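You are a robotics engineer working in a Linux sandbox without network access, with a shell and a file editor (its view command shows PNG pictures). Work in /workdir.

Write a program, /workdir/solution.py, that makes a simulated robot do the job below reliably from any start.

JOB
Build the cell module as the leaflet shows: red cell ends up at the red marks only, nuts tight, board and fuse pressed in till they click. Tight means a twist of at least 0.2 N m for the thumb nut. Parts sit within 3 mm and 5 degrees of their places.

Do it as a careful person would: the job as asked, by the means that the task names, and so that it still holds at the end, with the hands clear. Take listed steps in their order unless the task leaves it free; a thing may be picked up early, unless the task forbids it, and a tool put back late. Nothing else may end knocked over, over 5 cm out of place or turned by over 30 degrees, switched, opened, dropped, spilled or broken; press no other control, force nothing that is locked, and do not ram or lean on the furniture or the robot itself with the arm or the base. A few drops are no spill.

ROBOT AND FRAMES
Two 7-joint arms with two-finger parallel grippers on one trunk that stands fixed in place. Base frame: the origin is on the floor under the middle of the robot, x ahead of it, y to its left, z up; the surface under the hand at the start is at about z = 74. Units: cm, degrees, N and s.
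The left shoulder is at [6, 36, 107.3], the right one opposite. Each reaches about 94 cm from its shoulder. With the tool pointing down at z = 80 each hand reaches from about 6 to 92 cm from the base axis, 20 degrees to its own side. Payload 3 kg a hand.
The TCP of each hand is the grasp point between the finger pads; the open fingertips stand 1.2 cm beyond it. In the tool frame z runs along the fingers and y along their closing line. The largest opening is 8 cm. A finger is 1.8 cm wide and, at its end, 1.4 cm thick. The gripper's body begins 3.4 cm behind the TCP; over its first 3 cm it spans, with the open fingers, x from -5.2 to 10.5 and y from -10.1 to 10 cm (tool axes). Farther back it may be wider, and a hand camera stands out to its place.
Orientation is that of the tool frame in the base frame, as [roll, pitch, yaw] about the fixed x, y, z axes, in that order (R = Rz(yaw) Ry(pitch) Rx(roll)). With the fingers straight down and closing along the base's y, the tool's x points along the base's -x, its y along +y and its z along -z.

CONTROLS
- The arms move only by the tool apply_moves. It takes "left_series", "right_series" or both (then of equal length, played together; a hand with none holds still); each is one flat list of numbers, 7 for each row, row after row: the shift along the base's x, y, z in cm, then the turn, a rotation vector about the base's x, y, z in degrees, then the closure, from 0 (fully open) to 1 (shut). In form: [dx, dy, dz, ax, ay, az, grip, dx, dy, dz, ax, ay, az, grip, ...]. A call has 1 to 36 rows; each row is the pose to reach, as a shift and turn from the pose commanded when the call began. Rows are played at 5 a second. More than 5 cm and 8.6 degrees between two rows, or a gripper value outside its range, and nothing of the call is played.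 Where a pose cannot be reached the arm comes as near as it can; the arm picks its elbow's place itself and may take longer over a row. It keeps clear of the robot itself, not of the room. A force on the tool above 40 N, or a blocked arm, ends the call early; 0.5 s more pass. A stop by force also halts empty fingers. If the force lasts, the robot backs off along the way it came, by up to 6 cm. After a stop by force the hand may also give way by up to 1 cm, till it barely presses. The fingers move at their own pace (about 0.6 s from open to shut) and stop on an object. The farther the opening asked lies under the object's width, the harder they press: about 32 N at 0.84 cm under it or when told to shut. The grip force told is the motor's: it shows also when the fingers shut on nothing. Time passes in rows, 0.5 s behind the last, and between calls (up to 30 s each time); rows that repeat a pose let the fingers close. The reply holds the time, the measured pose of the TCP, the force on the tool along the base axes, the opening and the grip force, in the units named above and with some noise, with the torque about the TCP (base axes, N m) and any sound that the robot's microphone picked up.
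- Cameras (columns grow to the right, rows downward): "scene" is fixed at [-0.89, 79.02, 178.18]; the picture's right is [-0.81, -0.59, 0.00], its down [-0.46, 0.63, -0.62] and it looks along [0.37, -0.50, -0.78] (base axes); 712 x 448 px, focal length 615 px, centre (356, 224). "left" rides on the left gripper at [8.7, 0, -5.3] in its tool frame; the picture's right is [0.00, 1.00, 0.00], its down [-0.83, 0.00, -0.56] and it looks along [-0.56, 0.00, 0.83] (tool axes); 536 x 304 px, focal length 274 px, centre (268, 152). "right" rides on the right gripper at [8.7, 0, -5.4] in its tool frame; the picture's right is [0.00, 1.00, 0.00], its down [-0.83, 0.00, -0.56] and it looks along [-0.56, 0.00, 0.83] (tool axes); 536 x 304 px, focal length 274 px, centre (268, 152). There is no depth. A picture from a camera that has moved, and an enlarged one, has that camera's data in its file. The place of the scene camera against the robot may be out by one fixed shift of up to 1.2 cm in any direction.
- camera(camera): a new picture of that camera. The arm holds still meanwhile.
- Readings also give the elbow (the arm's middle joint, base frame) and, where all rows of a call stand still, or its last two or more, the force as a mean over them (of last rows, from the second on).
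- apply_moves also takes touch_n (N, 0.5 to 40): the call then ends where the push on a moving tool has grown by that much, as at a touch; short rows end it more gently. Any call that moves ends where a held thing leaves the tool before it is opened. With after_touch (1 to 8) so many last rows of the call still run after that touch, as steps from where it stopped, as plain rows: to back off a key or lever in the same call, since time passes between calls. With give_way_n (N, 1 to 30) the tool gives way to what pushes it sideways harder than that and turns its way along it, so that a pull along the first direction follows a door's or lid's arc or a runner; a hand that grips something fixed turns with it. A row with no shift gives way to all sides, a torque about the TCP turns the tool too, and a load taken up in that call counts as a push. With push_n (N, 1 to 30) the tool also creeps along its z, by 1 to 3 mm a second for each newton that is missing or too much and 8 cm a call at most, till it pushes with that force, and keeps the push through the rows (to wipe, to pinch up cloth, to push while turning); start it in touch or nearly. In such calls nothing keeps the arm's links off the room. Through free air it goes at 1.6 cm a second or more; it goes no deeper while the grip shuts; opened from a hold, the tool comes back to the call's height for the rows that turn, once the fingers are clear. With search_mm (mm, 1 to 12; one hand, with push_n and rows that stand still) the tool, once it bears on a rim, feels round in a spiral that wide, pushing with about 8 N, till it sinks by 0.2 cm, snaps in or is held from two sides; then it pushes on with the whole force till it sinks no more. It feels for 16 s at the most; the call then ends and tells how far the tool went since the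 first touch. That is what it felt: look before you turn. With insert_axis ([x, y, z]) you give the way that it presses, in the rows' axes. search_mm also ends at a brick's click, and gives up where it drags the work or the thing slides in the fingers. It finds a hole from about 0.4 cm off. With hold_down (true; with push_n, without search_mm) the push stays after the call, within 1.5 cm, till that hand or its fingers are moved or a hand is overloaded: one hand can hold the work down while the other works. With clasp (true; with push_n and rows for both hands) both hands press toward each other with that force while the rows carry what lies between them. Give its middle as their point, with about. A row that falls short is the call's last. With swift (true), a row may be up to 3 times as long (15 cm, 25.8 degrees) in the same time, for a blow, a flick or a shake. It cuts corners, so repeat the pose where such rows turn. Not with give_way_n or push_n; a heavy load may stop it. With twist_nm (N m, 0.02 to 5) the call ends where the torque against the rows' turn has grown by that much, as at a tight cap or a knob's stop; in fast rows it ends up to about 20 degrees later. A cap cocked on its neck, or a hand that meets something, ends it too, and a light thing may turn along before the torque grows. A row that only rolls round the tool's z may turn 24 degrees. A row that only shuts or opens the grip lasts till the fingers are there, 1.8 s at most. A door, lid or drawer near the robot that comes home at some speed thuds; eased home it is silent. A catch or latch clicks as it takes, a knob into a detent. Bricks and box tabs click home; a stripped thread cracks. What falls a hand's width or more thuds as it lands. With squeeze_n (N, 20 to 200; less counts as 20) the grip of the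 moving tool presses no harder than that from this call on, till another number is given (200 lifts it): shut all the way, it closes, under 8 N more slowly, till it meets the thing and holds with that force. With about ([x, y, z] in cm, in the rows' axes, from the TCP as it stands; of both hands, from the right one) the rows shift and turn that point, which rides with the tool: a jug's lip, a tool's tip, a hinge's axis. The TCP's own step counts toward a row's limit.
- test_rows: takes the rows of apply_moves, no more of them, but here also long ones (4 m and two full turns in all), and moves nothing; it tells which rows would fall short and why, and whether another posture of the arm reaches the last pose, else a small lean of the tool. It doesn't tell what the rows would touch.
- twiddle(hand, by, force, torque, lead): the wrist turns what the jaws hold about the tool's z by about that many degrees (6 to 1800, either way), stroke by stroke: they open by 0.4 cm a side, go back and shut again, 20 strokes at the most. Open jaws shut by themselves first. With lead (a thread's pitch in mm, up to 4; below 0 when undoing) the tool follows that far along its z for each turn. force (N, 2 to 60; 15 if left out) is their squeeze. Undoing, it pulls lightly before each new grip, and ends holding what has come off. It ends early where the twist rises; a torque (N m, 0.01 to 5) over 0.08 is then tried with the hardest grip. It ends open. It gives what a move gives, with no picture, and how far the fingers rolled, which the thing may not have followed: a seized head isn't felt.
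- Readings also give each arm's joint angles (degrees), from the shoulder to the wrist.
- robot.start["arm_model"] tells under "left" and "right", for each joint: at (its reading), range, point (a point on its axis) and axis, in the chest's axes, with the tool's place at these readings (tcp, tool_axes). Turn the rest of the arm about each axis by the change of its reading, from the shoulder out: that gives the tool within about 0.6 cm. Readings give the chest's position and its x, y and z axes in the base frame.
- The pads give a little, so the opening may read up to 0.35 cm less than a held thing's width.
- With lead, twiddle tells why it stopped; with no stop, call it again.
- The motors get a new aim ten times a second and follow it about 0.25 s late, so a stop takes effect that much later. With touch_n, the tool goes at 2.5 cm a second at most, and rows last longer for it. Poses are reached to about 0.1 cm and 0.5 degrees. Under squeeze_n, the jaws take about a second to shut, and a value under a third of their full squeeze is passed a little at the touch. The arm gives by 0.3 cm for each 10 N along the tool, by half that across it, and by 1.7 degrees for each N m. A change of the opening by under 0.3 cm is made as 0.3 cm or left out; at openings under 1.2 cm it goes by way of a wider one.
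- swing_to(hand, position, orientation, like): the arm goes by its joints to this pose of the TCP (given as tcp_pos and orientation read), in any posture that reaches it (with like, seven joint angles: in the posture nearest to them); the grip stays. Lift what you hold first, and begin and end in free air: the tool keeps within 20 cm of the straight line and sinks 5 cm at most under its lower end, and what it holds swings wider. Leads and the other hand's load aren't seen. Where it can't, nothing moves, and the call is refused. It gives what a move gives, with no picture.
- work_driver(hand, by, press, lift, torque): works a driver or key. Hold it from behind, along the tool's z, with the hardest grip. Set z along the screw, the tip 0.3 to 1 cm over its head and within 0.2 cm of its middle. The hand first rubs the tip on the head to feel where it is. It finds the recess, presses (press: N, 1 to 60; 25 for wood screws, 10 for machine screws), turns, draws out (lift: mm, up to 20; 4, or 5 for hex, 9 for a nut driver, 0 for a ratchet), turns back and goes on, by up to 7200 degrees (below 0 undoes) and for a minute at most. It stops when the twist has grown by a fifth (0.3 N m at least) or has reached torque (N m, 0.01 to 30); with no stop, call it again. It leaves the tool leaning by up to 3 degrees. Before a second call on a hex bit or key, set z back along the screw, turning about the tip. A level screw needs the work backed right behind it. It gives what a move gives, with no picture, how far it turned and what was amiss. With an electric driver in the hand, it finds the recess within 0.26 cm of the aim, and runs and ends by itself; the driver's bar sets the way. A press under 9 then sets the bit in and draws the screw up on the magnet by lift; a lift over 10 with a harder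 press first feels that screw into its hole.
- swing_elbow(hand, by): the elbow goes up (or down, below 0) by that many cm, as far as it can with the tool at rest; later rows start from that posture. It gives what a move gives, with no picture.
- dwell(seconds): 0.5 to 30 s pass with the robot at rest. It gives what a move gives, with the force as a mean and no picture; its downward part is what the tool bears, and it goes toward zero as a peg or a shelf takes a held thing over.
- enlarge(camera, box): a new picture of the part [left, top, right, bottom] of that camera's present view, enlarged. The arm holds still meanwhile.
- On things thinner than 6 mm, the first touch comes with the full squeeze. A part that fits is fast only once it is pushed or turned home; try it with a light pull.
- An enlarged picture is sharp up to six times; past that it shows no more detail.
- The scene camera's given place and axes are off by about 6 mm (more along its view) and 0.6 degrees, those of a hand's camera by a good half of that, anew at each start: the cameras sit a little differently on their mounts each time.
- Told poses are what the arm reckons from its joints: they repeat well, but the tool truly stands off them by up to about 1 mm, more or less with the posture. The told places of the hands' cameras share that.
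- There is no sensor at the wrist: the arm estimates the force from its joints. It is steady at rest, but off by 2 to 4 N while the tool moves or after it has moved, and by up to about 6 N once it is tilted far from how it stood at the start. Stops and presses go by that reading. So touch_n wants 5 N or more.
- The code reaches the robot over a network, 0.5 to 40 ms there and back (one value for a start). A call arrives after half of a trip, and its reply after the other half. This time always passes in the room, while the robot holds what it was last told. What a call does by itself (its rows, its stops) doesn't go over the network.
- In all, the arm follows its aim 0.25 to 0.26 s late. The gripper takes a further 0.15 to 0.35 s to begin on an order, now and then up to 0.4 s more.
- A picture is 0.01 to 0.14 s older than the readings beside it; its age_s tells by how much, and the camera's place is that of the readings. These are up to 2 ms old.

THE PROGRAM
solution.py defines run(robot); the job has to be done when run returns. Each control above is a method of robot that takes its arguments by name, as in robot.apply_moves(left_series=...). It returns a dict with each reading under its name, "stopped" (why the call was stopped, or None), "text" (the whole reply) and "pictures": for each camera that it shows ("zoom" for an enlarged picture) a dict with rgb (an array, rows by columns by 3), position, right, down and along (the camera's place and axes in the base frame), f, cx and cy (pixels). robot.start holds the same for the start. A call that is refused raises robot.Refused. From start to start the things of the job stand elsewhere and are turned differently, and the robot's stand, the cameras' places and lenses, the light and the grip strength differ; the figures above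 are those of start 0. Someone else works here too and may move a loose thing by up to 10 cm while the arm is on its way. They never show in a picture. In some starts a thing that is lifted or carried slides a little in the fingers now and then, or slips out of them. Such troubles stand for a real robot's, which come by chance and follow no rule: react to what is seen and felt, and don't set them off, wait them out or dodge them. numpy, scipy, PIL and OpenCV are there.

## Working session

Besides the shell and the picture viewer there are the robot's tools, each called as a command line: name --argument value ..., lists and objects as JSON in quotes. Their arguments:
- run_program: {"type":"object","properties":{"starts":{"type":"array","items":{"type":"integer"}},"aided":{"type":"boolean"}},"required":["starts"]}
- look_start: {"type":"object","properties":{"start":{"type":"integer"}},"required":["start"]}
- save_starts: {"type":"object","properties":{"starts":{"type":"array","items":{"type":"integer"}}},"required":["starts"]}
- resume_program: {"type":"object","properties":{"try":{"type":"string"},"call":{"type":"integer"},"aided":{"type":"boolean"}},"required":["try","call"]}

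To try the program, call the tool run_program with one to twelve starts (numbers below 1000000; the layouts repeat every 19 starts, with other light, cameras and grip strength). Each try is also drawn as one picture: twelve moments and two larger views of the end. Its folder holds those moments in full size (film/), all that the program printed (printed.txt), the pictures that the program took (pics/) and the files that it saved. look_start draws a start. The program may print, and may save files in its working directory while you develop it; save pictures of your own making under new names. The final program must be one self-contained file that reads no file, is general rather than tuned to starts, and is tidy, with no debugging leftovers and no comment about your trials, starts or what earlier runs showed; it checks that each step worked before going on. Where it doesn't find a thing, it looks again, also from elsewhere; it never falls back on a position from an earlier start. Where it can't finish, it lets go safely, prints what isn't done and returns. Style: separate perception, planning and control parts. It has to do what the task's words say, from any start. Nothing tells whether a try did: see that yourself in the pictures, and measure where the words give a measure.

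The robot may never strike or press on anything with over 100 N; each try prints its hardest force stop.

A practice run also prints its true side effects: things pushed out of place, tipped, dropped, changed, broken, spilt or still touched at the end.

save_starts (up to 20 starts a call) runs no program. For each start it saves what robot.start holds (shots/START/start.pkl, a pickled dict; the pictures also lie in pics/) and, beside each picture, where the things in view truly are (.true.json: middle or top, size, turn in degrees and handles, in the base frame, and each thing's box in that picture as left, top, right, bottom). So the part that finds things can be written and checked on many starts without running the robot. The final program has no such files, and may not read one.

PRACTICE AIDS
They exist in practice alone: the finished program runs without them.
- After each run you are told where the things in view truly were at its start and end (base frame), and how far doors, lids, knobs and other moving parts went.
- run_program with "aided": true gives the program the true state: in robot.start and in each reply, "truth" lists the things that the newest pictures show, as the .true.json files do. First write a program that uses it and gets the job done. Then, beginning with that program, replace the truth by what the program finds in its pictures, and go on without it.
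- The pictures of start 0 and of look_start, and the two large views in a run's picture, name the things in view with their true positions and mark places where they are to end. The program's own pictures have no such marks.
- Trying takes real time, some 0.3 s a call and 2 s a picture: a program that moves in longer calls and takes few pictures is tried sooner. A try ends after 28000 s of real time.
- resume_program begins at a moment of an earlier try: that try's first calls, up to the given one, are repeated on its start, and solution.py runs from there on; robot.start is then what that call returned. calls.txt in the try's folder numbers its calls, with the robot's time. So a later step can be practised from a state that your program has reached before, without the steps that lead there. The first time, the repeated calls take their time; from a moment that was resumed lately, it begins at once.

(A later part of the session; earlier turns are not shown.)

```bash
cd /workdir; cat src/20_vision.py src/30_survey.py
```

```text
# ======================================================================================
# Perception: pictures and model fitting
# ======================================================================================

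def colour_space(rgb):
    """Log colours as (damped brightness, red-green, yellow-blue): shadows change little in it."""
    mix = np.array([[0.35, 0.35, 0.35], [0.707, -0.707, 0.0], [0.408, 0.408, -0.816]], np.float32)
    return np.log(np.asarray(rgb, np.float32) + 14.0) @ mix.T


def shaded(paint, upward):
    """The colour of paints, given by index, on faces whose normals point that far upward."""
    return colour_space(PAINT_RGB[paint] * (0.55 + 0.45 * np.clip(upward, 0, 1))[..., None])


def nudged(pose, step):
    """The pose moved by a shift (cm) and a turn (degrees) in its own axes."""
    return pose @ shift(*step[:3]) @ turn(*step[3:])


def offset_from(origin, pose):
    relative = inverse(origin) @ pose
    return np.append(relative[:3, 3], rotation_between(np.eye(4), relative))


class Body:
    """A shape at a pose."""

    def __init__(self, shape, pose):
        self.shape, self.pose = shape, pose

    @property
    def position(self):
        return self.pose[:3, 3]


def outline(body):
    """The corners of the box round a body."""
    return apply(body.pose, body.shape.bounds)


def separation(first, second, most=1.0):
    """The gap between two bodies, up to most; negative where they overlap."""
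    if length(first.position - second.position) > first.shape.radius + second.shape.radius + most:
        return most
    return min(one.shape.clearance(apply(inverse(one.pose) @ other.pose, other.shape.wire), most)
               for one, other in ((first, second), (second, first)))


def doubt(pose, spreads, pivot=None):
    """Spreads along and about the outer axes as a covariance of steps in the pose's own axes."""
    effect = np.eye(6)
    if pivot is not None:
        effect[:3, 3:] = np.radians(np.cross(np.eye(3), pose[:3, 3] - pivot)).T
    effect = np.kron(np.eye(2), pose[:3, :3].T) @ effect
    return effect @ np.diag(np.square(spreads)) @ effect.T


class Lost(Exception):
    """Something is not where it was last seen."""


class Mount:
    """How a hand camera truly sits, as a pose relative to its told place."""

    def __init__(self):
        self.pose = np.eye(4)


def told_pose(data):
    """Where a picture's camera is said to be; it looks along its z."""
    pose = shift(*data["position"])
    pose[:3, :3] = Rotation.from_matrix(np.column_stack([data["right"], data["down"], data["along"]])).as_matrix()
    return pose


class Picture:
    """A hand camera's picture, with the bodies that ride on the hand at that moment."""

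    def __init__(self, data, mount, riders=()):
        self.rgb, self.mount, self.riders = np.asarray(data["rgb"]), mount, list(riders)
        self.focal, self.centre = float(data["f"]), np.array([data["cx"], data["cy"]], float)
        self.size = np.array(self.rgb.shape[1::-1])
        self.told = told_pose(data)
        self.colours = colour_space(self.rgb)
        self._blurred = {}

    @property
    def pose(self):
        return self.told @ self.mount.pose

    def project(self, points):
        local = apply(inverse(self.pose), points)
        return self.centre + self.focal * local[..., :2] / np.maximum(local[..., 2:], 1e-3)

    def rays(self, pixels):
        flat = (np.asarray(pixels, float) - self.centre) / self.focal
        return unit(np.concatenate([flat, np.ones_like(flat[..., :1])], -1)) @ self.pose[:3, :3].T

    def on_level(self, pixels, z):
        """Where the pixels' rays meet the level plane at height z."""
        origin, rays = self.pose[:3, 3], self.rays(pixels)
        return origin + rays * (z - origin[2]) / np.minimum(rays[..., 2:], -1e-3)

    def shows(self, pixels, margin=0.0):
        return ((pixels > margin) & (pixels < self.size - margin)).all(-1)

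    def sample(self, pixels, blur):
        blur = round(blur * 2) / 2
        if blur not in self._blurred:
            self._blurred[blur] = cv2.GaussianBlur(self.colours, (0, 0), blur)
        grid = (pixels - 0.5).astype(np.float32)
        return cv2.remap(self._blurred[blur], grid[..., 0], grid[..., 1], cv2.INTER_LINEAR,
                         borderMode=cv2.BORDER_REPLICATE)

    def trace(self, pixels, bodies):
        """What the model shows at the pixels: depth, paint and the upward part of the normal."""
        origin, rays = self.pose[:3, 3], self.rays(pixels)
        depth = (TABLE_Z - origin[2]) / np.minimum(rays[:, 2], -1e-3)
        paint, upward = np.full(len(rays), PAINT_INDEX["table"]), np.ones(len(rays))
        for body in [*bodies, *self.riders]:
            back = inverse(body.pose)
            its_depth, its_paint, normal = body.shape.cast(apply(back, origin), rays @ back[:3, :3].T)
            nearer = its_depth < depth
            depth[nearer], paint[nearer] = its_depth[nearer], its_paint[nearer]
            upward[nearer] = normal[nearer] @ body.pose[2, :3]
        return depth, paint, upward


class Edges:
    """The edge points of a body that a picture should show, with the colour step across each."""

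    MOST = 700

    def __init__(self, picture, body, others):
        self.picture, self.body = picture, body
        shape = body.shape
        eye = apply(inverse(body.pose), picture.pose[:3, 3])
        sight = eye - shape.points
        front_a, front_b = (sight * shape.face_a).sum(1) > 0, (sight * shape.face_b).sum(1) > 0
        chosen = np.nonzero(np.where(shape.upright, front_a != front_b, front_a | front_b))[0]
        chosen = chosen[picture.shows(picture.project(apply(body.pose, shape.points[chosen])), 4)]
        self.index = chosen[::len(chosen) // (2 * self.MOST) + 1]
        pixels, normals = self.locate()
        bodies = [body] + [other for other in others if other is not body]
        depth, paint, upward = picture.trace(np.vstack([pixels - 1.2 * normals, pixels + 1.2 * normals]), bodies)
        before, after = np.split(shaded(paint, upward), 2)
        own_depth = np.linalg.norm(sight[self.index], axis=1)
        slack = 0.1 + 5 * own_depth / picture.focal + 0.6 * shape.upright[self.index]
        nearest = np.minimum(*np.split(depth, 2))
        touches = np.minimum(*np.split(np.abs(depth - np.tile(own_depth, 2)), 2)) < slack
        step = after - before
        vague, unknown = (np.logical_or(*np.split(flags, 2)) for flags in (VAGUE[paint], paint == PAINT_INDEX["unknown"]))
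        known = ~vague | (~unknown & (np.linalg.norm(step[:, 1:], axis=1) > 0.35))
        usable = known & touches & (nearest > own_depth - slack) & (np.linalg.norm(step, axis=1) > 0.25)
        same_paint = np.equal(*np.split(paint, 2))
        self.index, self.step = self.index[usable], step[usable]
        self.trust = np.where(same_paint, 0.3, 1.0)[usable]

    def locate(self):
        shape, pose = self.body.shape, self.body.pose
        points = shape.points[self.index]
        pixels = self.picture.project(apply(pose, points))
        along = unit(self.picture.project(apply(pose, points + 0.01 * shape.tangents[self.index])) - pixels)
        return pixels, along[:, ::-1] * [1, -1]

    def match(self, reach):
        """Looks across each edge point, up to reach pixels either way, for its colour step."""
        pixels, self.normals = self.locate()
        self.found, self.targets = np.zeros(len(pixels), bool), pixels
        if not len(pixels):
            return
        stride = max(0.5, reach / 16)
        offsets = np.arange(-np.ceil(reach / stride) - 2, np.ceil(reach / stride) + 3) * stride
        blur = max(1.0, stride)
        profile = self.picture.sample(pixels[:, None] + offsets[:, None] * self.normals[:, None], blur)
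        slope = (profile[:, 2:] - profile[:, :-2]) * (2.5 * blur / (2 * stride))
        response = np.einsum("nkc,nc->nk", slope, unit(self.step))
        response *= np.clip(response / (np.linalg.norm(slope, axis=2) + 1e-6), 0, 1)
        left, middle, right = response[:, :-2], response[:, 1:-1], response[:, 2:]
        offsets = offsets[2:-2]
        enough = np.minimum(0.12 * np.linalg.norm(self.step, axis=1, keepdims=True), 0.1) + 0.02
        peaks = (middle >= left) & (middle > right) & (middle > enough)
        best = np.where(peaks, np.sqrt(np.abs(middle)) * np.exp(-0.5 * (offsets / reach) ** 2), 0).argmax(1)
        pick = np.arange(len(best)), best
        bend = np.minimum(left[pick] - 2 * middle[pick] + right[pick], -1e-9)
        distance = offsets[best] + stride * np.clip(0.5 * (left[pick] - right[pick]) / bend, -1, 1)
        self.found, self.targets = peaks[pick], pixels + distance[:, None] * self.normals

    def errors(self):
        """The pixel errors of the matched points, and their slopes by a step of the body and of the camera."""
        points = self.body.shape.points[self.index]
        relative = inverse(self.picture.pose) @ self.body.pose
        seen = apply(relative, points)
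        flat = seen[:, :2] / seen[:, 2:]
        error = ((self.targets - self.picture.centre - self.picture.focal * flat) * self.normals).sum(1)
        pull = np.column_stack([self.normals, -(self.normals * flat).sum(1)]) * self.picture.focal / seen[:, 2:]
        own_pull = pull @ relative[:3, :3]
        by_body = np.hstack([own_pull, np.radians(np.cross(points, own_pull))])
        return error, by_body, -np.hstack([pull, np.radians(np.cross(seen, pull))])

    def support(self, pixels=1.5):
        """Weight of the edge points that the picture confirms, and of all that it should show."""
        self.match(2 * pixels)
        good = self.found & (np.abs(self.errors()[0]) < pixels)
        return self.trust[good].sum(), self.trust.sum()


def fit(pictures, spreads, others=(), reach=0.6, rounds=6, gauges=()):
    """Moves bodies and camera mounts until the models' edges lie on those in the pictures.

    spreads maps each thing that may move to the doubt about its present pose (three shifts, three
    turns, in its own axes); reach is how far off it may be at first. gauges are further pictures,
    each with a body whose pose is known. Returns the share of the expected edges that the pictures confirm.
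    """
    things = list(spreads)
    bodies = [thing for thing in things if isinstance(thing, Body)]
    priors = [thing.pose for thing in things]
    stiffness = block_diag(*(np.linalg.inv(spread if np.ndim(spread) == 2 else np.diag(np.square(spread)))
                             for spread in spreads.values()))
    for number in range(rounds):
        if number % 2 == 0:
            sets = [Edges(picture, body, [*bodies, *others]) for picture in pictures for body in bodies]
            sets += [Edges(picture, body, ()) for picture, body in gauges]
        scales = []
        for edges in sets:
            widest = max(3.0, reach * edges.picture.focal / length(edges.body.position - edges.picture.pose[:3, 3]))
            scales.append(widest * (3.0 / widest) ** min(1.0, number / max(1, rounds - 2)))
            edges.match(scales[-1])
        for softness in (0.6, 0.35, 0.2):
            matrix = stiffness.copy()
            vector = -stiffness @ np.concatenate([offset_from(p, t.pose) for p, t in zip(priors, things)])
            for edges, scale in zip(sets, scales):
                error, by_body, by_camera = edges.errors()
                slopes = np.zeros((len(error), 6 * len(things)))
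                for thing in (edges.body, edges.picture.mount):
                    if thing in spreads:
                        slopes[:, 6 * things.index(thing):][:, :6] = by_body if thing is edges.body else by_camera
                weight = edges.found * edges.trust / (1 + (error / (softness * scale)) ** 2) ** 2 / (0.5 * scale) ** 2
                matrix += slopes.T @ (slopes * weight[:, None])
                vector += slopes.T @ (weight * error)
            for thing, step in zip(things, np.linalg.solve(matrix, vector).reshape(-1, 6)):
                thing.pose = nudged(thing.pose, step)
    return agreement(pictures, bodies, others)


def agreement(pictures, bodies, others=(), tolerance=0.06):
    """The share of the bodies' expected edges that the pictures show within the tolerance."""
    confirmed, expected = 0.0, 0.0
    for picture, body in itertools.product(pictures, bodies):
        pixels = max(1.2, tolerance * picture.focal / length(body.position - picture.pose[:3, 3]))
        good, total = Edges(picture, body, [*bodies, *others]).support(pixels)
        confirmed, expected = confirmed + good, expected + total
    return confirmed / max(expected, 15.0)



# ======================================================================================
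# Perception: finding the things on the table
# ======================================================================================

GRID = 3.0  # map cells in a cm
MAP_LOW, MAP_HIGH = np.array([12.0, -80.0]), np.array([105.0, 70.0])
LEAST_GAIN = 0.15
Layer = namedtuple("Layer", "paint upward height weights")


class Thing(Body):
    def __init__(self, kind, pose):
        super().__init__(kind.shape, pose)
        self.kind, self.seat, self.astray = kind, None, False


def likeness(colours, paint, upward=1.0):
    """From 1 for the own colour of a paint, given by index, down to 0 for one that it cannot show."""
    alike = np.exp(-0.5 * np.square((colours - shaded(paint, upward)) / PAINT_SPREAD[paint]).sum(-1))
    return np.where(paint == PAINT_INDEX["unknown"], np.float32(0.4), alike)


def balanced(picture):
    """The picture's colours with the light's strength and cast taken out, going by the table."""
    colours = picture.colours[::4, ::4].reshape(-1, 3)
    nominal = colour_space(PAINTS["table"][0])
    table = nominal
    for width in (0.2, 0.12, 0.1):
        alike = np.linalg.norm(colours[:, 1:] - table[1:], axis=1) < width
        if alike.mean() < 0.03:
            return picture.colours
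        table = np.median(colours[alike], axis=0)
    return picture.colours - table + nominal


class Canvas:
    """A picture, with how well the things drawn into it so far explain each of its pixels."""

    def __init__(self, picture, stride=1):
        self.picture, self.stride, self.eye = picture, stride, picture.pose[:3, 3]
        self.colours = balanced(picture)[::stride, ::stride]
        self.pixels = np.dstack(np.meshgrid(*(np.arange(0, count, stride) + 0.5 for count in picture.size)))
        self.rays = picture.rays(self.pixels)
        self.depth = (TABLE_Z - self.eye[2]) / np.minimum(self.rays[..., 2], -1e-3)
        self.explained = likeness(self.colours, PAINT_INDEX["table"])
        self.open = np.ones(self.depth.shape, np.float32)
        for rider in picture.riders:
            self.draw(rider, screen=True)

    def render(self, body):
        """The pixels where the body would show, with its depth and its likeness there."""
        corners = self.picture.project(apply(body.pose, body.shape.bounds))
        low, high = (np.clip(end / self.stride, 0, self.depth.shape[::-1]).astype(int)
                     for end in (corners.min(0), corners.max(0) + self.stride))
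        rows, columns = (grid.ravel() for grid in np.mgrid[low[1]:high[1], low[0]:high[0]])
        back = inverse(body.pose)
        depth, paint, normal = body.shape.cast(apply(back, self.eye), self.rays[rows, columns] @ back[:3, :3].T)
        front = depth < self.depth[rows, columns]
        where = rows[front], columns[front]
        return where, depth[front], likeness(self.colours[where], paint[front], normal[front] @ body.pose[2, :3])

    def draw(self, body, screen=False):
        """Adds a body. Nothing is searched for where a screen shows."""
        where, depth, alike = self.render(body)
        self.depth[where], self.explained[where] = depth, alike
        if screen:
            self.open[where], self.explained[where] = 0.0, np.maximum(alike, 0.3)

    def rewards(self, paints):
        """For each pixel, how much better each of the paints would explain it."""
        return np.dstack([likeness(self.colours, paint, 0.7) - self.explained for paint in paints])

    def sight(self, points):
        """The rows and columns of points, and whether the camera would see them there."""
        pixels = self.picture.project(points)
        columns, rows = np.moveaxis(np.clip(pixels / self.stride, 0, np.array(self.depth.shape[::-1]) - 1).astype(int), -1, 0)
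        near = np.square(points - self.eye).sum(-1) < np.square(self.depth[rows, columns] + 0.2)
        return rows, columns, near & self.picture.shows(pixels)


def gain(canvases, body, mean=True):
    """How much better its pixels are explained with the body than without."""
    total, count = 0.0, 0
    for canvas in canvases:
        where, _, alike = canvas.render(body)
        total, count = total + (alike - canvas.explained[where]).sum(), count + len(alike)
    return total / max(count, 100) if mean else total


def hunt(canvases, body, spreads, count=1200):
    """The pose that explains the pictures best, of many drawn ever more closely round the best so far."""
    random, (points, paints, normals) = np.random.default_rng(0), body.shape.skin
    used, layer = np.unique(paints, return_inverse=True)
    rewards, poses = [canvas.rewards(used) for canvas in canvases], body.pose[None]
    for scale in 0.65 ** np.arange(9):
        steps = scale * random.multivariate_normal(np.zeros(6), spreads, count)
        changes = np.tile(np.eye(4), (count, 1, 1))
        changes[:, :3, :3], changes[:, :3, 3] = Rotation.from_rotvec(steps[:, 3:], degrees=True).as_matrix(), steps[:, :3]
        poses = np.vstack([poses, poses[np.arange(count) % len(poses)] @ changes])
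        axes = poses[:, :3, :3].transpose(0, 2, 1)
        spots, facing, scores = points @ axes + poses[:, None, :3, 3], normals @ axes, 0.0
        for canvas, reward in zip(canvases, rewards):
            (rows, columns, seen), back = canvas.sight(spots), canvas.eye - spots
            area = np.maximum((back * facing).sum(-1), 0) / np.square(back).sum(-1) ** 1.5 * canvas.picture.focal ** 2
            worth = reward[rows, columns, layer]
            scores = scores + (seen * area * np.maximum(worth, (1.1 - scale) * worth)).sum(1)
        poses = poses[np.argsort(-scores)[:40]]
    return poses[0]


class Finder:
    """Searches a top view, made of several pictures, for things that those drawn so far leave unexplained."""

    def __init__(self, pictures):
        self.pictures, self.canvases, self.drawn = pictures, [Canvas(picture) for picture in pictures], []
        self.low, self.high = MAP_LOW, MAP_HIGH

    def top_view(self, images, height):
        """The mean of one image for each picture, laid flat at a height over the table; rows run along y."""
        xs, ys = np.meshgrid(*(np.arange(low, high, 1 / GRID) for low, high in zip(self.low, self.high)))
        points = np.dstack([xs, ys, np.full_like(xs, TABLE_Z + height)])
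        total, weight = 0.0, 0.0
        for canvas, image in zip(self.canvases, images):
            where = (canvas.picture.project(points) - 0.5).astype(np.float32)
            total = total + cv2.remap(image * canvas.open, where, None, cv2.INTER_LINEAR)
            weight = weight + cv2.remap(canvas.open, where, None, cv2.INTER_LINEAR)
        return total / np.maximum(weight, 1.0)

    def find_table(self):
        """Narrows the search to the table top, and gives its near right and far left corners."""
        seen = (self.top_view([canvas.explained for canvas in self.canvases], 0.0) > 0.3).astype(np.uint8)
        seen = cv2.morphologyEx(seen, cv2.MORPH_OPEN, np.ones((5, 5), np.uint8))
        count, _, stats, _ = cv2.connectedComponentsWithStats(seen)
        pieces = stats[1:count][stats[1:count, cv2.CC_STAT_AREA] > 150 * GRID ** 2]
        if not len(pieces):
            raise Lost("the table")
        self.narrow(*(self.low + corner / GRID for corner in (pieces[:, :2].min(0), (pieces[:, :2] + pieces[:, 2:4]).max(0))))
        return self.low, self.high

    def narrow(self, low, high):
        self.low, self.high = low, high
        for canvas in self.canvases:
            spots = canvas.picture.on_level(canvas.pixels, TABLE_Z)[..., :2]
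            canvas.explained[((spots < low) | (spots > high)).any(-1)] = 0.3

    def add(self, body, screen=False):
        self.drawn.append(body)
        for canvas in self.canvases:
            canvas.draw(body, screen)

    def candidates(self, kind, rest, most):
        """The poses at which the kind's top view, resting in that way, fits best."""
        layers = top_layers(kind, rest)
        views = [self.top_view([likeness(canvas.colours, layer.paint, layer.upward) - canvas.explained
                                for canvas in self.canvases], layer.height) for layer in layers]
        size = len(layers[0].weights)
        span = 360 if tilt_of(rest) % 180 > 1 else kind.symmetry
        yaws = np.arange(0, max(span, 1), min(15.0, np.degrees(0.8 / kind.shape.radius)))
        if kind is LEAFLET:
            yaws = np.arange(-12.0, 13.0, 2.0)
        scores = []
        for yaw in yaws:
            spin = cv2.getRotationMatrix2D((size // 2, size // 2), -yaw, 1.0)
            kernels = [cv2.warpAffine(np.float32(layer.weights), spin, (size, size)) for layer in layers]
            scores.append(sum(cv2.filter2D(view, -1, kernel, borderType=cv2.BORDER_CONSTANT)
                              for view, kernel in zip(views, kernels)))
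        scores = np.array(scores)
        peaks = np.argwhere((scores == maximum_filter(scores, 5, mode="wrap")) & (scores > 0.08))
        peaks = peaks[np.argsort(-scores[tuple(peaks.T)])][:most]
        return [flat_pose(*(self.low + np.array([column, row]) / GRID), yaws[turned]) @ rest for turned, row, column in peaks]

    def find(self, kind, count, floor=lambda pose: 0.0, guesses=()):
        """Up to count things of a kind. floor gives the height of what lies under a pose."""
        poses = [raised(pose, floor(pose)) for rest in kind.rests for pose in self.candidates(kind, rest, 2 * count + 3)]
        gains = {thing: gain(self.canvases, thing) for thing in (Thing(kind, pose) for pose in [*poses, *guesses])}
        found, fitted = [], set()
        while gains and len(found) < count:
            thing = max(gains, key=lambda one: gains[one] + 0.1 * (one not in fitted))
            if gains[thing] < (LEAST_GAIN if thing in fitted else LEAST_GAIN / 2):
                del gains[thing]
            elif thing not in fitted:
                fitted.add(thing)
                reach, rounds = (1.5, 8) if kind is LEAFLET else (0.6, 4)
                share = fit(self.pictures, {thing: resting_doubt(thing, reach)}, self.drawn, reach, rounds)
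                thing.agreement = share  #D
                gains[thing] = gain(self.canvases, thing) * (share > 0.25 and self.has_room(thing))
            else:
                if kind.symmetry == 360 and gain(self.canvases, Thing(kind, thing.pose @ turn(z=180))) > gains[thing]:
                    thing.pose = thing.pose @ turn(z=180)
                found.append(thing)
                self.add(thing, screen=kind is LEAFLET)
                thing.gain = gains[thing]  #D
                del gains[thing]
                for other in gains:
                    if length(other.position - thing.position) < 12 and len(found) < count and gains[other]:
                        gains[other] = gain(self.canvases, other) * (separation(other, thing) > -0.5)
        return found

    def has_room(self, thing):
        return all(separation(thing, other) > -1.0 for other in self.drawn)

    def hot_spots(self, kind, most):
        """The points over the table where the pictures agree best on an unexplained patch of the kind's colours."""
        paints, counts = np.unique(kind.shape.skin[1], return_counts=True)
        axes = [np.arange(low, high) for low, high in zip([*self.low, TABLE_Z + 0.5], [*self.high, TABLE_Z + 13])]
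        points, scores = np.stack(np.meshgrid(*axes, indexing="ij"), -1), 0.0
        for canvas in self.canvases:
            rows, columns, seen = canvas.sight(points)
            reward = canvas.rewards(paints[counts > 0.15 * counts.sum()]).max(-1)
            scores = scores + seen * np.maximum(reward, 0.3 * reward)[rows, columns]
        scores = gaussian_filter(scores, 0.7)
        peaks = (scores == maximum_filter(scores, 5)) & (scores > 0.1)
        return points[peaks][np.argsort(-scores[peaks])][:most]

    def best_near(self, thing, shift_doubt, turn_doubt):
        """The thing at whatever pose near its own fits best, whichever way up."""
        pose = hunt(self.canvases, thing, np.diag(np.square([shift_doubt] * 3 + [turn_doubt] * 3)))
        middle = shift(*(thing.shape.low + thing.shape.high) / 2)
        flips = [turn(y=180)] if not thing.kind.symmetry else [turn(x=180), turn(y=180), turn(z=180)]
        rivals = [Thing(thing.kind, pose @ middle @ flip @ inverse(middle)) for flip in (np.eye(4), *flips)]
        for rival in rivals:
            fit(self.pictures, {rival: [0.3, 0.3, 0.3, 5.0, 5.0, 5.0]}, self.drawn, reach=0.4, rounds=6)
        return max(rivals, key=lambda rival: gain(self.canvases, rival, mean=False))

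    def find_astray(self, kind, guesses):
        """A thing that may have fallen anywhere and lie anyhow, or None. guesses are doubtful finds of it."""
        rivals = [self.best_near(Thing(kind, shift(*spot)), 0.8 + kind.shape.radius / 4, 100.0) for spot in self.hot_spots(kind, 2)]
        scores = {thing: gain(self.canvases, thing, mean=False) * (1.15 if thing in guesses else 1.0)
                  for thing in [*rivals, *guesses] if gain(self.canvases, thing) > LEAST_GAIN}
        thing = max(scores, key=scores.get, default=None)
        print("   astray", kind.name, [(t in guesses, np.round(t.position, 1), round(tilt_of(t.pose)), round(v), round(agreement(self.pictures, [t], self.drawn), 2)) for t, v in scores.items()])  #D
        if thing:
            thing.astray = thing not in guesses
            self.add(thing)
        return thing


def is_lying(thing):
    """Whether a thing has fallen over; a cell that leans counts, too."""
    return abs(tilt_of(thing.pose) - 90) < (78 if thing.kind is CELL else 45)


def resting_doubt(thing, reach):
    """The doubt about a thing at rest; one that has fallen may be propped on something."""
    height, tilt = (0.25, 5.0) if is_lying(thing) or thing.astray else (0.06, 0.3)
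    return doubt(thing.pose, [reach, reach, height, tilt, tilt, 6.0])


def top_layers(kind, rest):
    """The kind as seen from above, in layers of one paint and height each.

    A last layer rings it and counts against it, so that a part is not found inside a larger patch of its colour.
    """
    reach = int(np.linalg.norm(apply(rest, kind.shape.wire)[:, :2], axis=1).max() * GRID) + 4
    xs, ys = np.mgrid[-reach:reach + 1, -reach:reach + 1][::-1] / GRID
    back, eye = inverse(rest), 1000 * UP
    rays = unit(np.column_stack([xs.ravel(), ys.ravel(), np.zeros(xs.size)]) - eye)
    depth, paints, _ = kind.shape.cast(apply(back, eye), rays @ back[:3, :3].T)
    covered = np.isfinite(depth).reshape(xs.shape)
    heights = np.where(covered, (eye[2] + np.nan_to_num(depth, posinf=0) * rays[:, 2]).reshape(xs.shape), np.inf)
    paints, layers = paints.reshape(xs.shape), []
    ceiling = 7.5 if kind is LEAFLET else 13.5
    for paint, level in itertools.product(np.unique(paints[covered]), np.arange(0, ceiling, 1.5)):
        mask = (paints == paint) & (heights >= level) & (heights < level + 1.5)
        if mask.sum() > 0.01 * covered.sum():
            layers.append(Layer(paint, 1.0, heights[mask].mean(), mask))
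    if kind is CELL and heights.min() > 3:
        core = np.hypot(xs, ys) < 0.8
        layers += [Layer(PAINT_INDEX["green"], 0.0, height, core) for height in (2.2, 3.5, 4.8)]
    area = sum(layer.weights.sum() for layer in layers)
    ring = cv2.dilate(np.uint8(heights < ceiling), np.ones((7, 7), np.uint8)).astype(bool) & ~covered
    against = max(layers, key=lambda layer: layer.weights.sum())._replace(weights=-0.3 * ring / ring.sum())
    if kind is LEAFLET:
        against = against._replace(height=0.0, weights=3 * against.weights)
    return [layer._replace(weights=layer.weights / area) for layer in layers] + [against]
```

```bash
cd /workdir; cat src/40_scene.py src/60_arm.py
```

```text
OVER_SEATS = Shape([box(-11.3, 11.3, -3.3, 3.3, 1.5, 14.0, "unknown")])


class Scene:
    """What is known of the table and the things on it."""

    def __init__(self):
        self.low = self.high = None
        self.room, self.loose, self.mounted = [], [], {}
        self.leaflet = self.base = self.tray = self.stand = None

    def set_table(self, low, high):
        """Keeps the hands off the wall behind the table and off whatever stands beside it."""
        self.low, self.high = low, high
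        zones = [box(high[0] + 0.5, high[0] + 20, low[1] - 20, high[1] + 20, 0, 60, "unknown"),
                 box(low[0], high[0], low[1] - 25, low[1] - 3.4, 0, 12, "unknown"),
                 box(low[0], high[0], high[1] + 3.4, high[1] + 25, 0, 8, "unknown")]
        self.room = [Body(Shape([zone]), shift(z=TABLE_Z)) for zone in zones]

    def things(self, *without):
        fixed = [self.leaflet, self.base, self.tray, self.stand]
        return [thing for thing in [*fixed, *self.mounted, *self.loose] if thing and thing not in without]

    def mount(self, thing, seat):
        thing.pose, thing.seat = seat.pose(self), seat
        self.mounted[thing] = inverse(self.base.pose) @ thing.pose

    def empty(self, seats):
        return [seat for seat in seats if not any(thing.seat is seat for thing in self.mounted)]

    def unmount(self, thing):
        del self.mounted[thing]
        thing.seat = None
        self.loose.append(thing)

    def in_the_way(self):
        """The loose things that reach into the room over the seats."""
        room = Body(OVER_SEATS, self.base.pose)
        return [thing for thing in self.loose if separation(thing, room) < 0]

    def keep_together(self, leader):
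        """Moves the whole module along with one of its parts."""
        self.base.pose = leader.pose @ inverse(self.mounted.get(leader, np.eye(4)))
        for thing, relative in self.mounted.items():
            thing.pose = self.base.pose @ relative

    def mounted_of(self, kind):
        return [thing for thing in self.mounted if thing.kind is kind]

    def floor(self, pose):
        """The height over the table of what a thing would stand on there."""
        on_tray = self.tray and (np.abs(apply(inverse(self.tray.pose), pose[:3, 3])[:2]) < TRAY.shape.high[:2]).all()
        return TRAY_FLOOR if on_tray else 0.0

    def module_kind(self, vague=()):
        """The base with all that is mounted on it, as one kind. The edges of the vague kinds are left out."""
        prisms = [prism._replace(pose=relative @ prism.pose, sharp=prism.sharp and thing.kind not in vague)
                  for thing, relative in self.mounted.items() for prism in thing.shape.prisms]
        return Kind("module", BASE.shape.prisms + prisms, spacing=0.25) if prisms else BASE

    def read_frame(self, pictures):
        """Finds the table, the leaflet and the module. Gives the search, to go on with."""
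        finder = Finder(pictures)
        self.set_table(*finder.find_table())
        self.leaflet, module = (next(iter(finder.find(kind, 1)), None) for kind in (LEAFLET, self.module_kind()))
        if not self.leaflet or not module:
            raise Lost("the base" if self.leaflet else "the leaflet")
        self.base = Thing(BASE, module.pose)
        self.keep_together(self.base)
        return finder

    def read(self, pictures, held=()):
        """Finds everything anew that is neither mounted nor held."""
        finder = self.read_frame(pictures)
        self.tray = next(iter(finder.find(TRAY, 1)), None)
        before, self.loose = self.loose, []
        for kind in (BAR, LONG_STRIP, SHORT_STRIP, CELL, BOARD, STAND, FUSE, NUT):
            guesses = [self.stand.pose @ shift(z=STAND_TOP)] if kind is FUSE and self.stand else []
            guesses += [thing.pose for thing in before if thing.kind is kind and not thing.astray]
            found = finder.find(kind, self.missing(kind, held), self.floor, guesses) if self.missing(kind, held) else []
            if kind is STAND:
                self.stand = next(iter(found), None)
            else:
                self.loose += found
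        print("   shares", np.array([agreement(pictures, [thing], self.things()) for thing in self.loose]))  #D
        doubtful = [thing for thing in self.loose if agreement(pictures, [thing], self.things()) < 0.55]
        self.loose = [thing for thing in self.loose if thing not in doubtful]
        finder = self.finder(pictures)
        for kind in PARTS:
            for _ in range(self.missing(kind, held)):
                thing = finder.find_astray(kind, [thing for thing in doubtful if thing.kind is kind and thing not in self.loose])
                self.loose += [thing] if thing else []

    def missing(self, kind, held):
        return kind.count - sum(thing.kind is kind for thing in [*self.mounted, *self.loose, *held])

    def finder(self, pictures, *without):
        """A search in which the known things are already drawn."""
        finder = Finder(pictures)
        finder.narrow(self.low, self.high)
        for thing in self.things(*without):
            finder.add(thing, screen=thing is self.leaflet)
        return finder

    def strange_area(self, picture):
        """The largest patch of table, in square cm, that shows something where the scene has nothing."""
        canvas = Canvas(picture, stride=2)
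        table_depth = canvas.depth.copy()
        for thing in self.things():
            canvas.draw(thing)
        spots = picture.on_level(canvas.pixels, TABLE_Z)[..., :2]
        bare = (canvas.depth == table_depth) & ((spots > self.low + 1) & (spots < self.high - 1)).all(-1) & (table_depth < 40)
        bare = cv2.erode(np.uint8(bare), np.ones((7, 7), np.uint8))
        strange = cv2.morphologyEx(bare * (canvas.explained < 0.04), cv2.MORPH_OPEN, np.ones((3, 3), np.uint8))
        count, labels = cv2.connectedComponents(strange)
        areas = np.square(table_depth * canvas.stride / picture.focal)
        return max((areas[labels == label].sum() for label in range(1, count)), default=0.0)


# ======================================================================================
# Control
# ======================================================================================

TOUCH = 6.0  # the push at which a careful move stops


class Arm:
    """One arm with its gripper and camera."""

    def __init__(self, robot, side, scene):
        self.robot, self.side, self.scene = robot, side, scene
        self.reach = Reach(robot.start["arm_model"][side], np.array(robot.start["chest position"]))
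        self.rest = tool_pose([42.0, 1.3 * self.reach.shoulder[1], 112.0])
        self.mount, self.parked = Mount(), False
        self.asked, self.load, self.grip, self.hold = 8.0, None, None, None
        plain = robot.start["pictures"][side]
        self.bias = (told_pose(plain) @ inverse(CAMERA))[:3, 3] - robot.start[f"{side}_tcp_pos"]
        self.read(robot.start)
        self.focal, self.view_size = plain["f"], np.array(plain["rgb"].shape[1::-1])

    def read(self, reply):
        self.reply, self.opening = reply, reply[f"{self.side}_grip_width"]
        pose = shift(*reply[f"{self.side}_tcp_pos"])
        pose[:3, :3] = Rotation.from_euler("xyz", reply[f"{self.side}_orientation"], degrees=True).as_matrix()
        self.settle(pose)

    def settle(self, pose):
        self.pose = pose
        if self.load:
            self.load.pose = pose @ self.hold

    def call(self, control, **arguments):
        """Uses a control, and gives the reason for which it stopped early, if any."""
        self.read(getattr(self.robot, control)(**arguments))
        if self.load and self.opening < 0.3:
            name, self.load = self.load.kind.name, None
            raise Lost(f"the {name}, which slipped out of the fingers")
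        return self.reply["stopped"]

    def series(self, poses):
        """The poses as rows; a turn that goes on past 180 degrees keeps its sense."""
        numbers, last = [], np.zeros(3)
        for pose in poses:
            spin = rotation_between(self.pose, pose)
            last = min((spin, spin - 360 * unit(spin)), key=lambda one: length(one - last))
            numbers += [*(pose[:3, 3] - self.pose[:3, 3]), *last, 1 - self.asked / 8]
        return {f"{self.side}_series": [float(number) for number in numbers]}

    def play(self, poses, **options):
        """Moves through the poses, in as many calls as it takes, until something stops it."""
        poses = list(poses)
        while poses:
            count = 1
            while count < min(36, len(poses)) and length(rotation_between(self.pose, poses[count])) < 170:
                count += 1
            stopped = self.call("apply_moves", **self.series(poses[:count]), **options)
            if stopped:
                return stopped
            poses = poses[count:]
        return None

    def can_follow(self, corners):
        poses = [pose for start, end in zip([self.pose, *corners], corners) for pose in self.reach.line(start, end, 25.0, 50.0)]
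        return "fall short" not in self.robot.test_rows(**self.series(poses[:36]))["text"]

    def follow(self, corners):
        """Moves through free air from corner to corner."""
        self.parked, poses = False, []
        for start, end in zip([self.pose, *corners], corners):
            if length(offset_from(start, end)) > 0.02:
                poses += self.reach.line(start, end, 4.0, 8.0, eased=True)
        stopped = self.play(poses + corners[-1:])
        if stopped or length(self.pose[:3, 3] - corners[-1][:3, 3]) > 0.5:
            raise Lost(f"the way of the {self.side} arm ({stopped})")

    def carried(self):
        return Load(self.load.shape, self.hold) if self.load else None

    def way_to(self, goal, opening, then=()):
        """A clear route to the goal that the arm can follow, and go on from to further poses; or None."""
        options = routes(self.scene, self.reach, self.pose, goal, max(opening, self.opening), self.carried())
        return next((route for route in itertools.islice(options, 3) if self.can_follow([*route, *then])), None)

    def travel(self, goal, opening=None, route=None):
        """Goes up, across and down to the goal, and sets the empty fingers on the way across."""
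        route = route or self.way_to(goal, opening or self.opening)
        if not route:
            raise Lost(f"a way for the {self.side} arm")
        if opening is not None and not self.load:
            if route[0][2, 3] - self.pose[2, 3] > 2.0 and lowest(hand_at(self.pose, self.opening)) < TRAVEL_Z - 2.0:
                self.follow(route[:1])
            self.asked = opening
        self.follow(route)

    def withdraw(self):
        """Goes straight up to the height for travel."""
        self.follow([above(self.pose, self.opening, self.carried())])

    def park(self):
        if not self.parked:
            self.travel(self.rest)
            self.parked = True

    def creep(self, goal, step, touch=TOUCH):
        """Goes straight to the goal in short steps. Tells whether it met something on the way."""
        return bool(self.play(self.reach.line(self.pose, goal, step, 1.0), touch_n=touch))

    def descend(self, goal):
        """Goes over the goal and down to it, and stops at anything that is unexpectedly there."""
        over = raised(goal, max(0.0, self.pose[2, 3] - goal[2, 3]))
        if length(offset_from(self.pose, over) / [1, 1, 1, 5, 5, 5]) > 0.15:
            self.follow([over])
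        if self.play(self.reach.line(self.pose, goal, 0.5, 2.0), touch_n=TOUCH + 3):
            raise Lost(f"what the {self.side} hand met on its way down")

    def feel(self, push, radius=None):
        """Pushes straight down; with a radius, feels round for a hole first."""
        search = {"search_mm": 10 * radius} if radius else {}
        self.play([self.pose] * 5, push_n=push, insert_axis=[0.0, 0.0, -1.0], **search)
        print("   feel", self.reply["text"][:400])  #D

    def set_opening(self, opening):
        self.asked = opening
        self.play([self.pose])

    def window(self, points, margin):
        """The part of the camera's view that holds the points, with a margin in cm round them."""
        size, seen = self.view_size, apply(inverse(self.pose @ CAMERA @ self.mount.pose), points)
        seen[:, 2] = np.maximum(seen[:, 2], 1.0)
        pixels = size / 2 + self.focal * seen[:, :2] / seen[:, 2:]
        border = margin * self.focal / seen[:, 2].mean()
        low, high = np.clip(pixels.min(0) - border, 0, size), np.clip(pixels.max(0) + border, 0, size)
        half = size / 2 * max(1 / 6, *((high - low) / size))
        middle = np.clip((low + high) / 2, half, size - half)
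        return [float(edge) for edge in (*(middle - half), *(middle + half))]

    def look(self, points=None, margin=0.6):
        """A picture from the hand camera; of the given points alone, if there are any."""
        if points is None:
            data = self.robot.camera(camera=self.side)["pictures"][self.side]
        else:
            data = self.robot.enlarge(camera=self.side, box=self.window(points, margin))["pictures"]["zoom"]
        data = {**data, "position": data["position"] - self.bias}
        self.settle(told_pose(data) @ inverse(CAMERA))
        riders = [Body(finger_shape(round(self.opening, 1)), self.pose)]
        if self.load:
            riders.append(Thing(self.load.kind, self.load.pose))
        return Picture(data, self.mount, riders)
```

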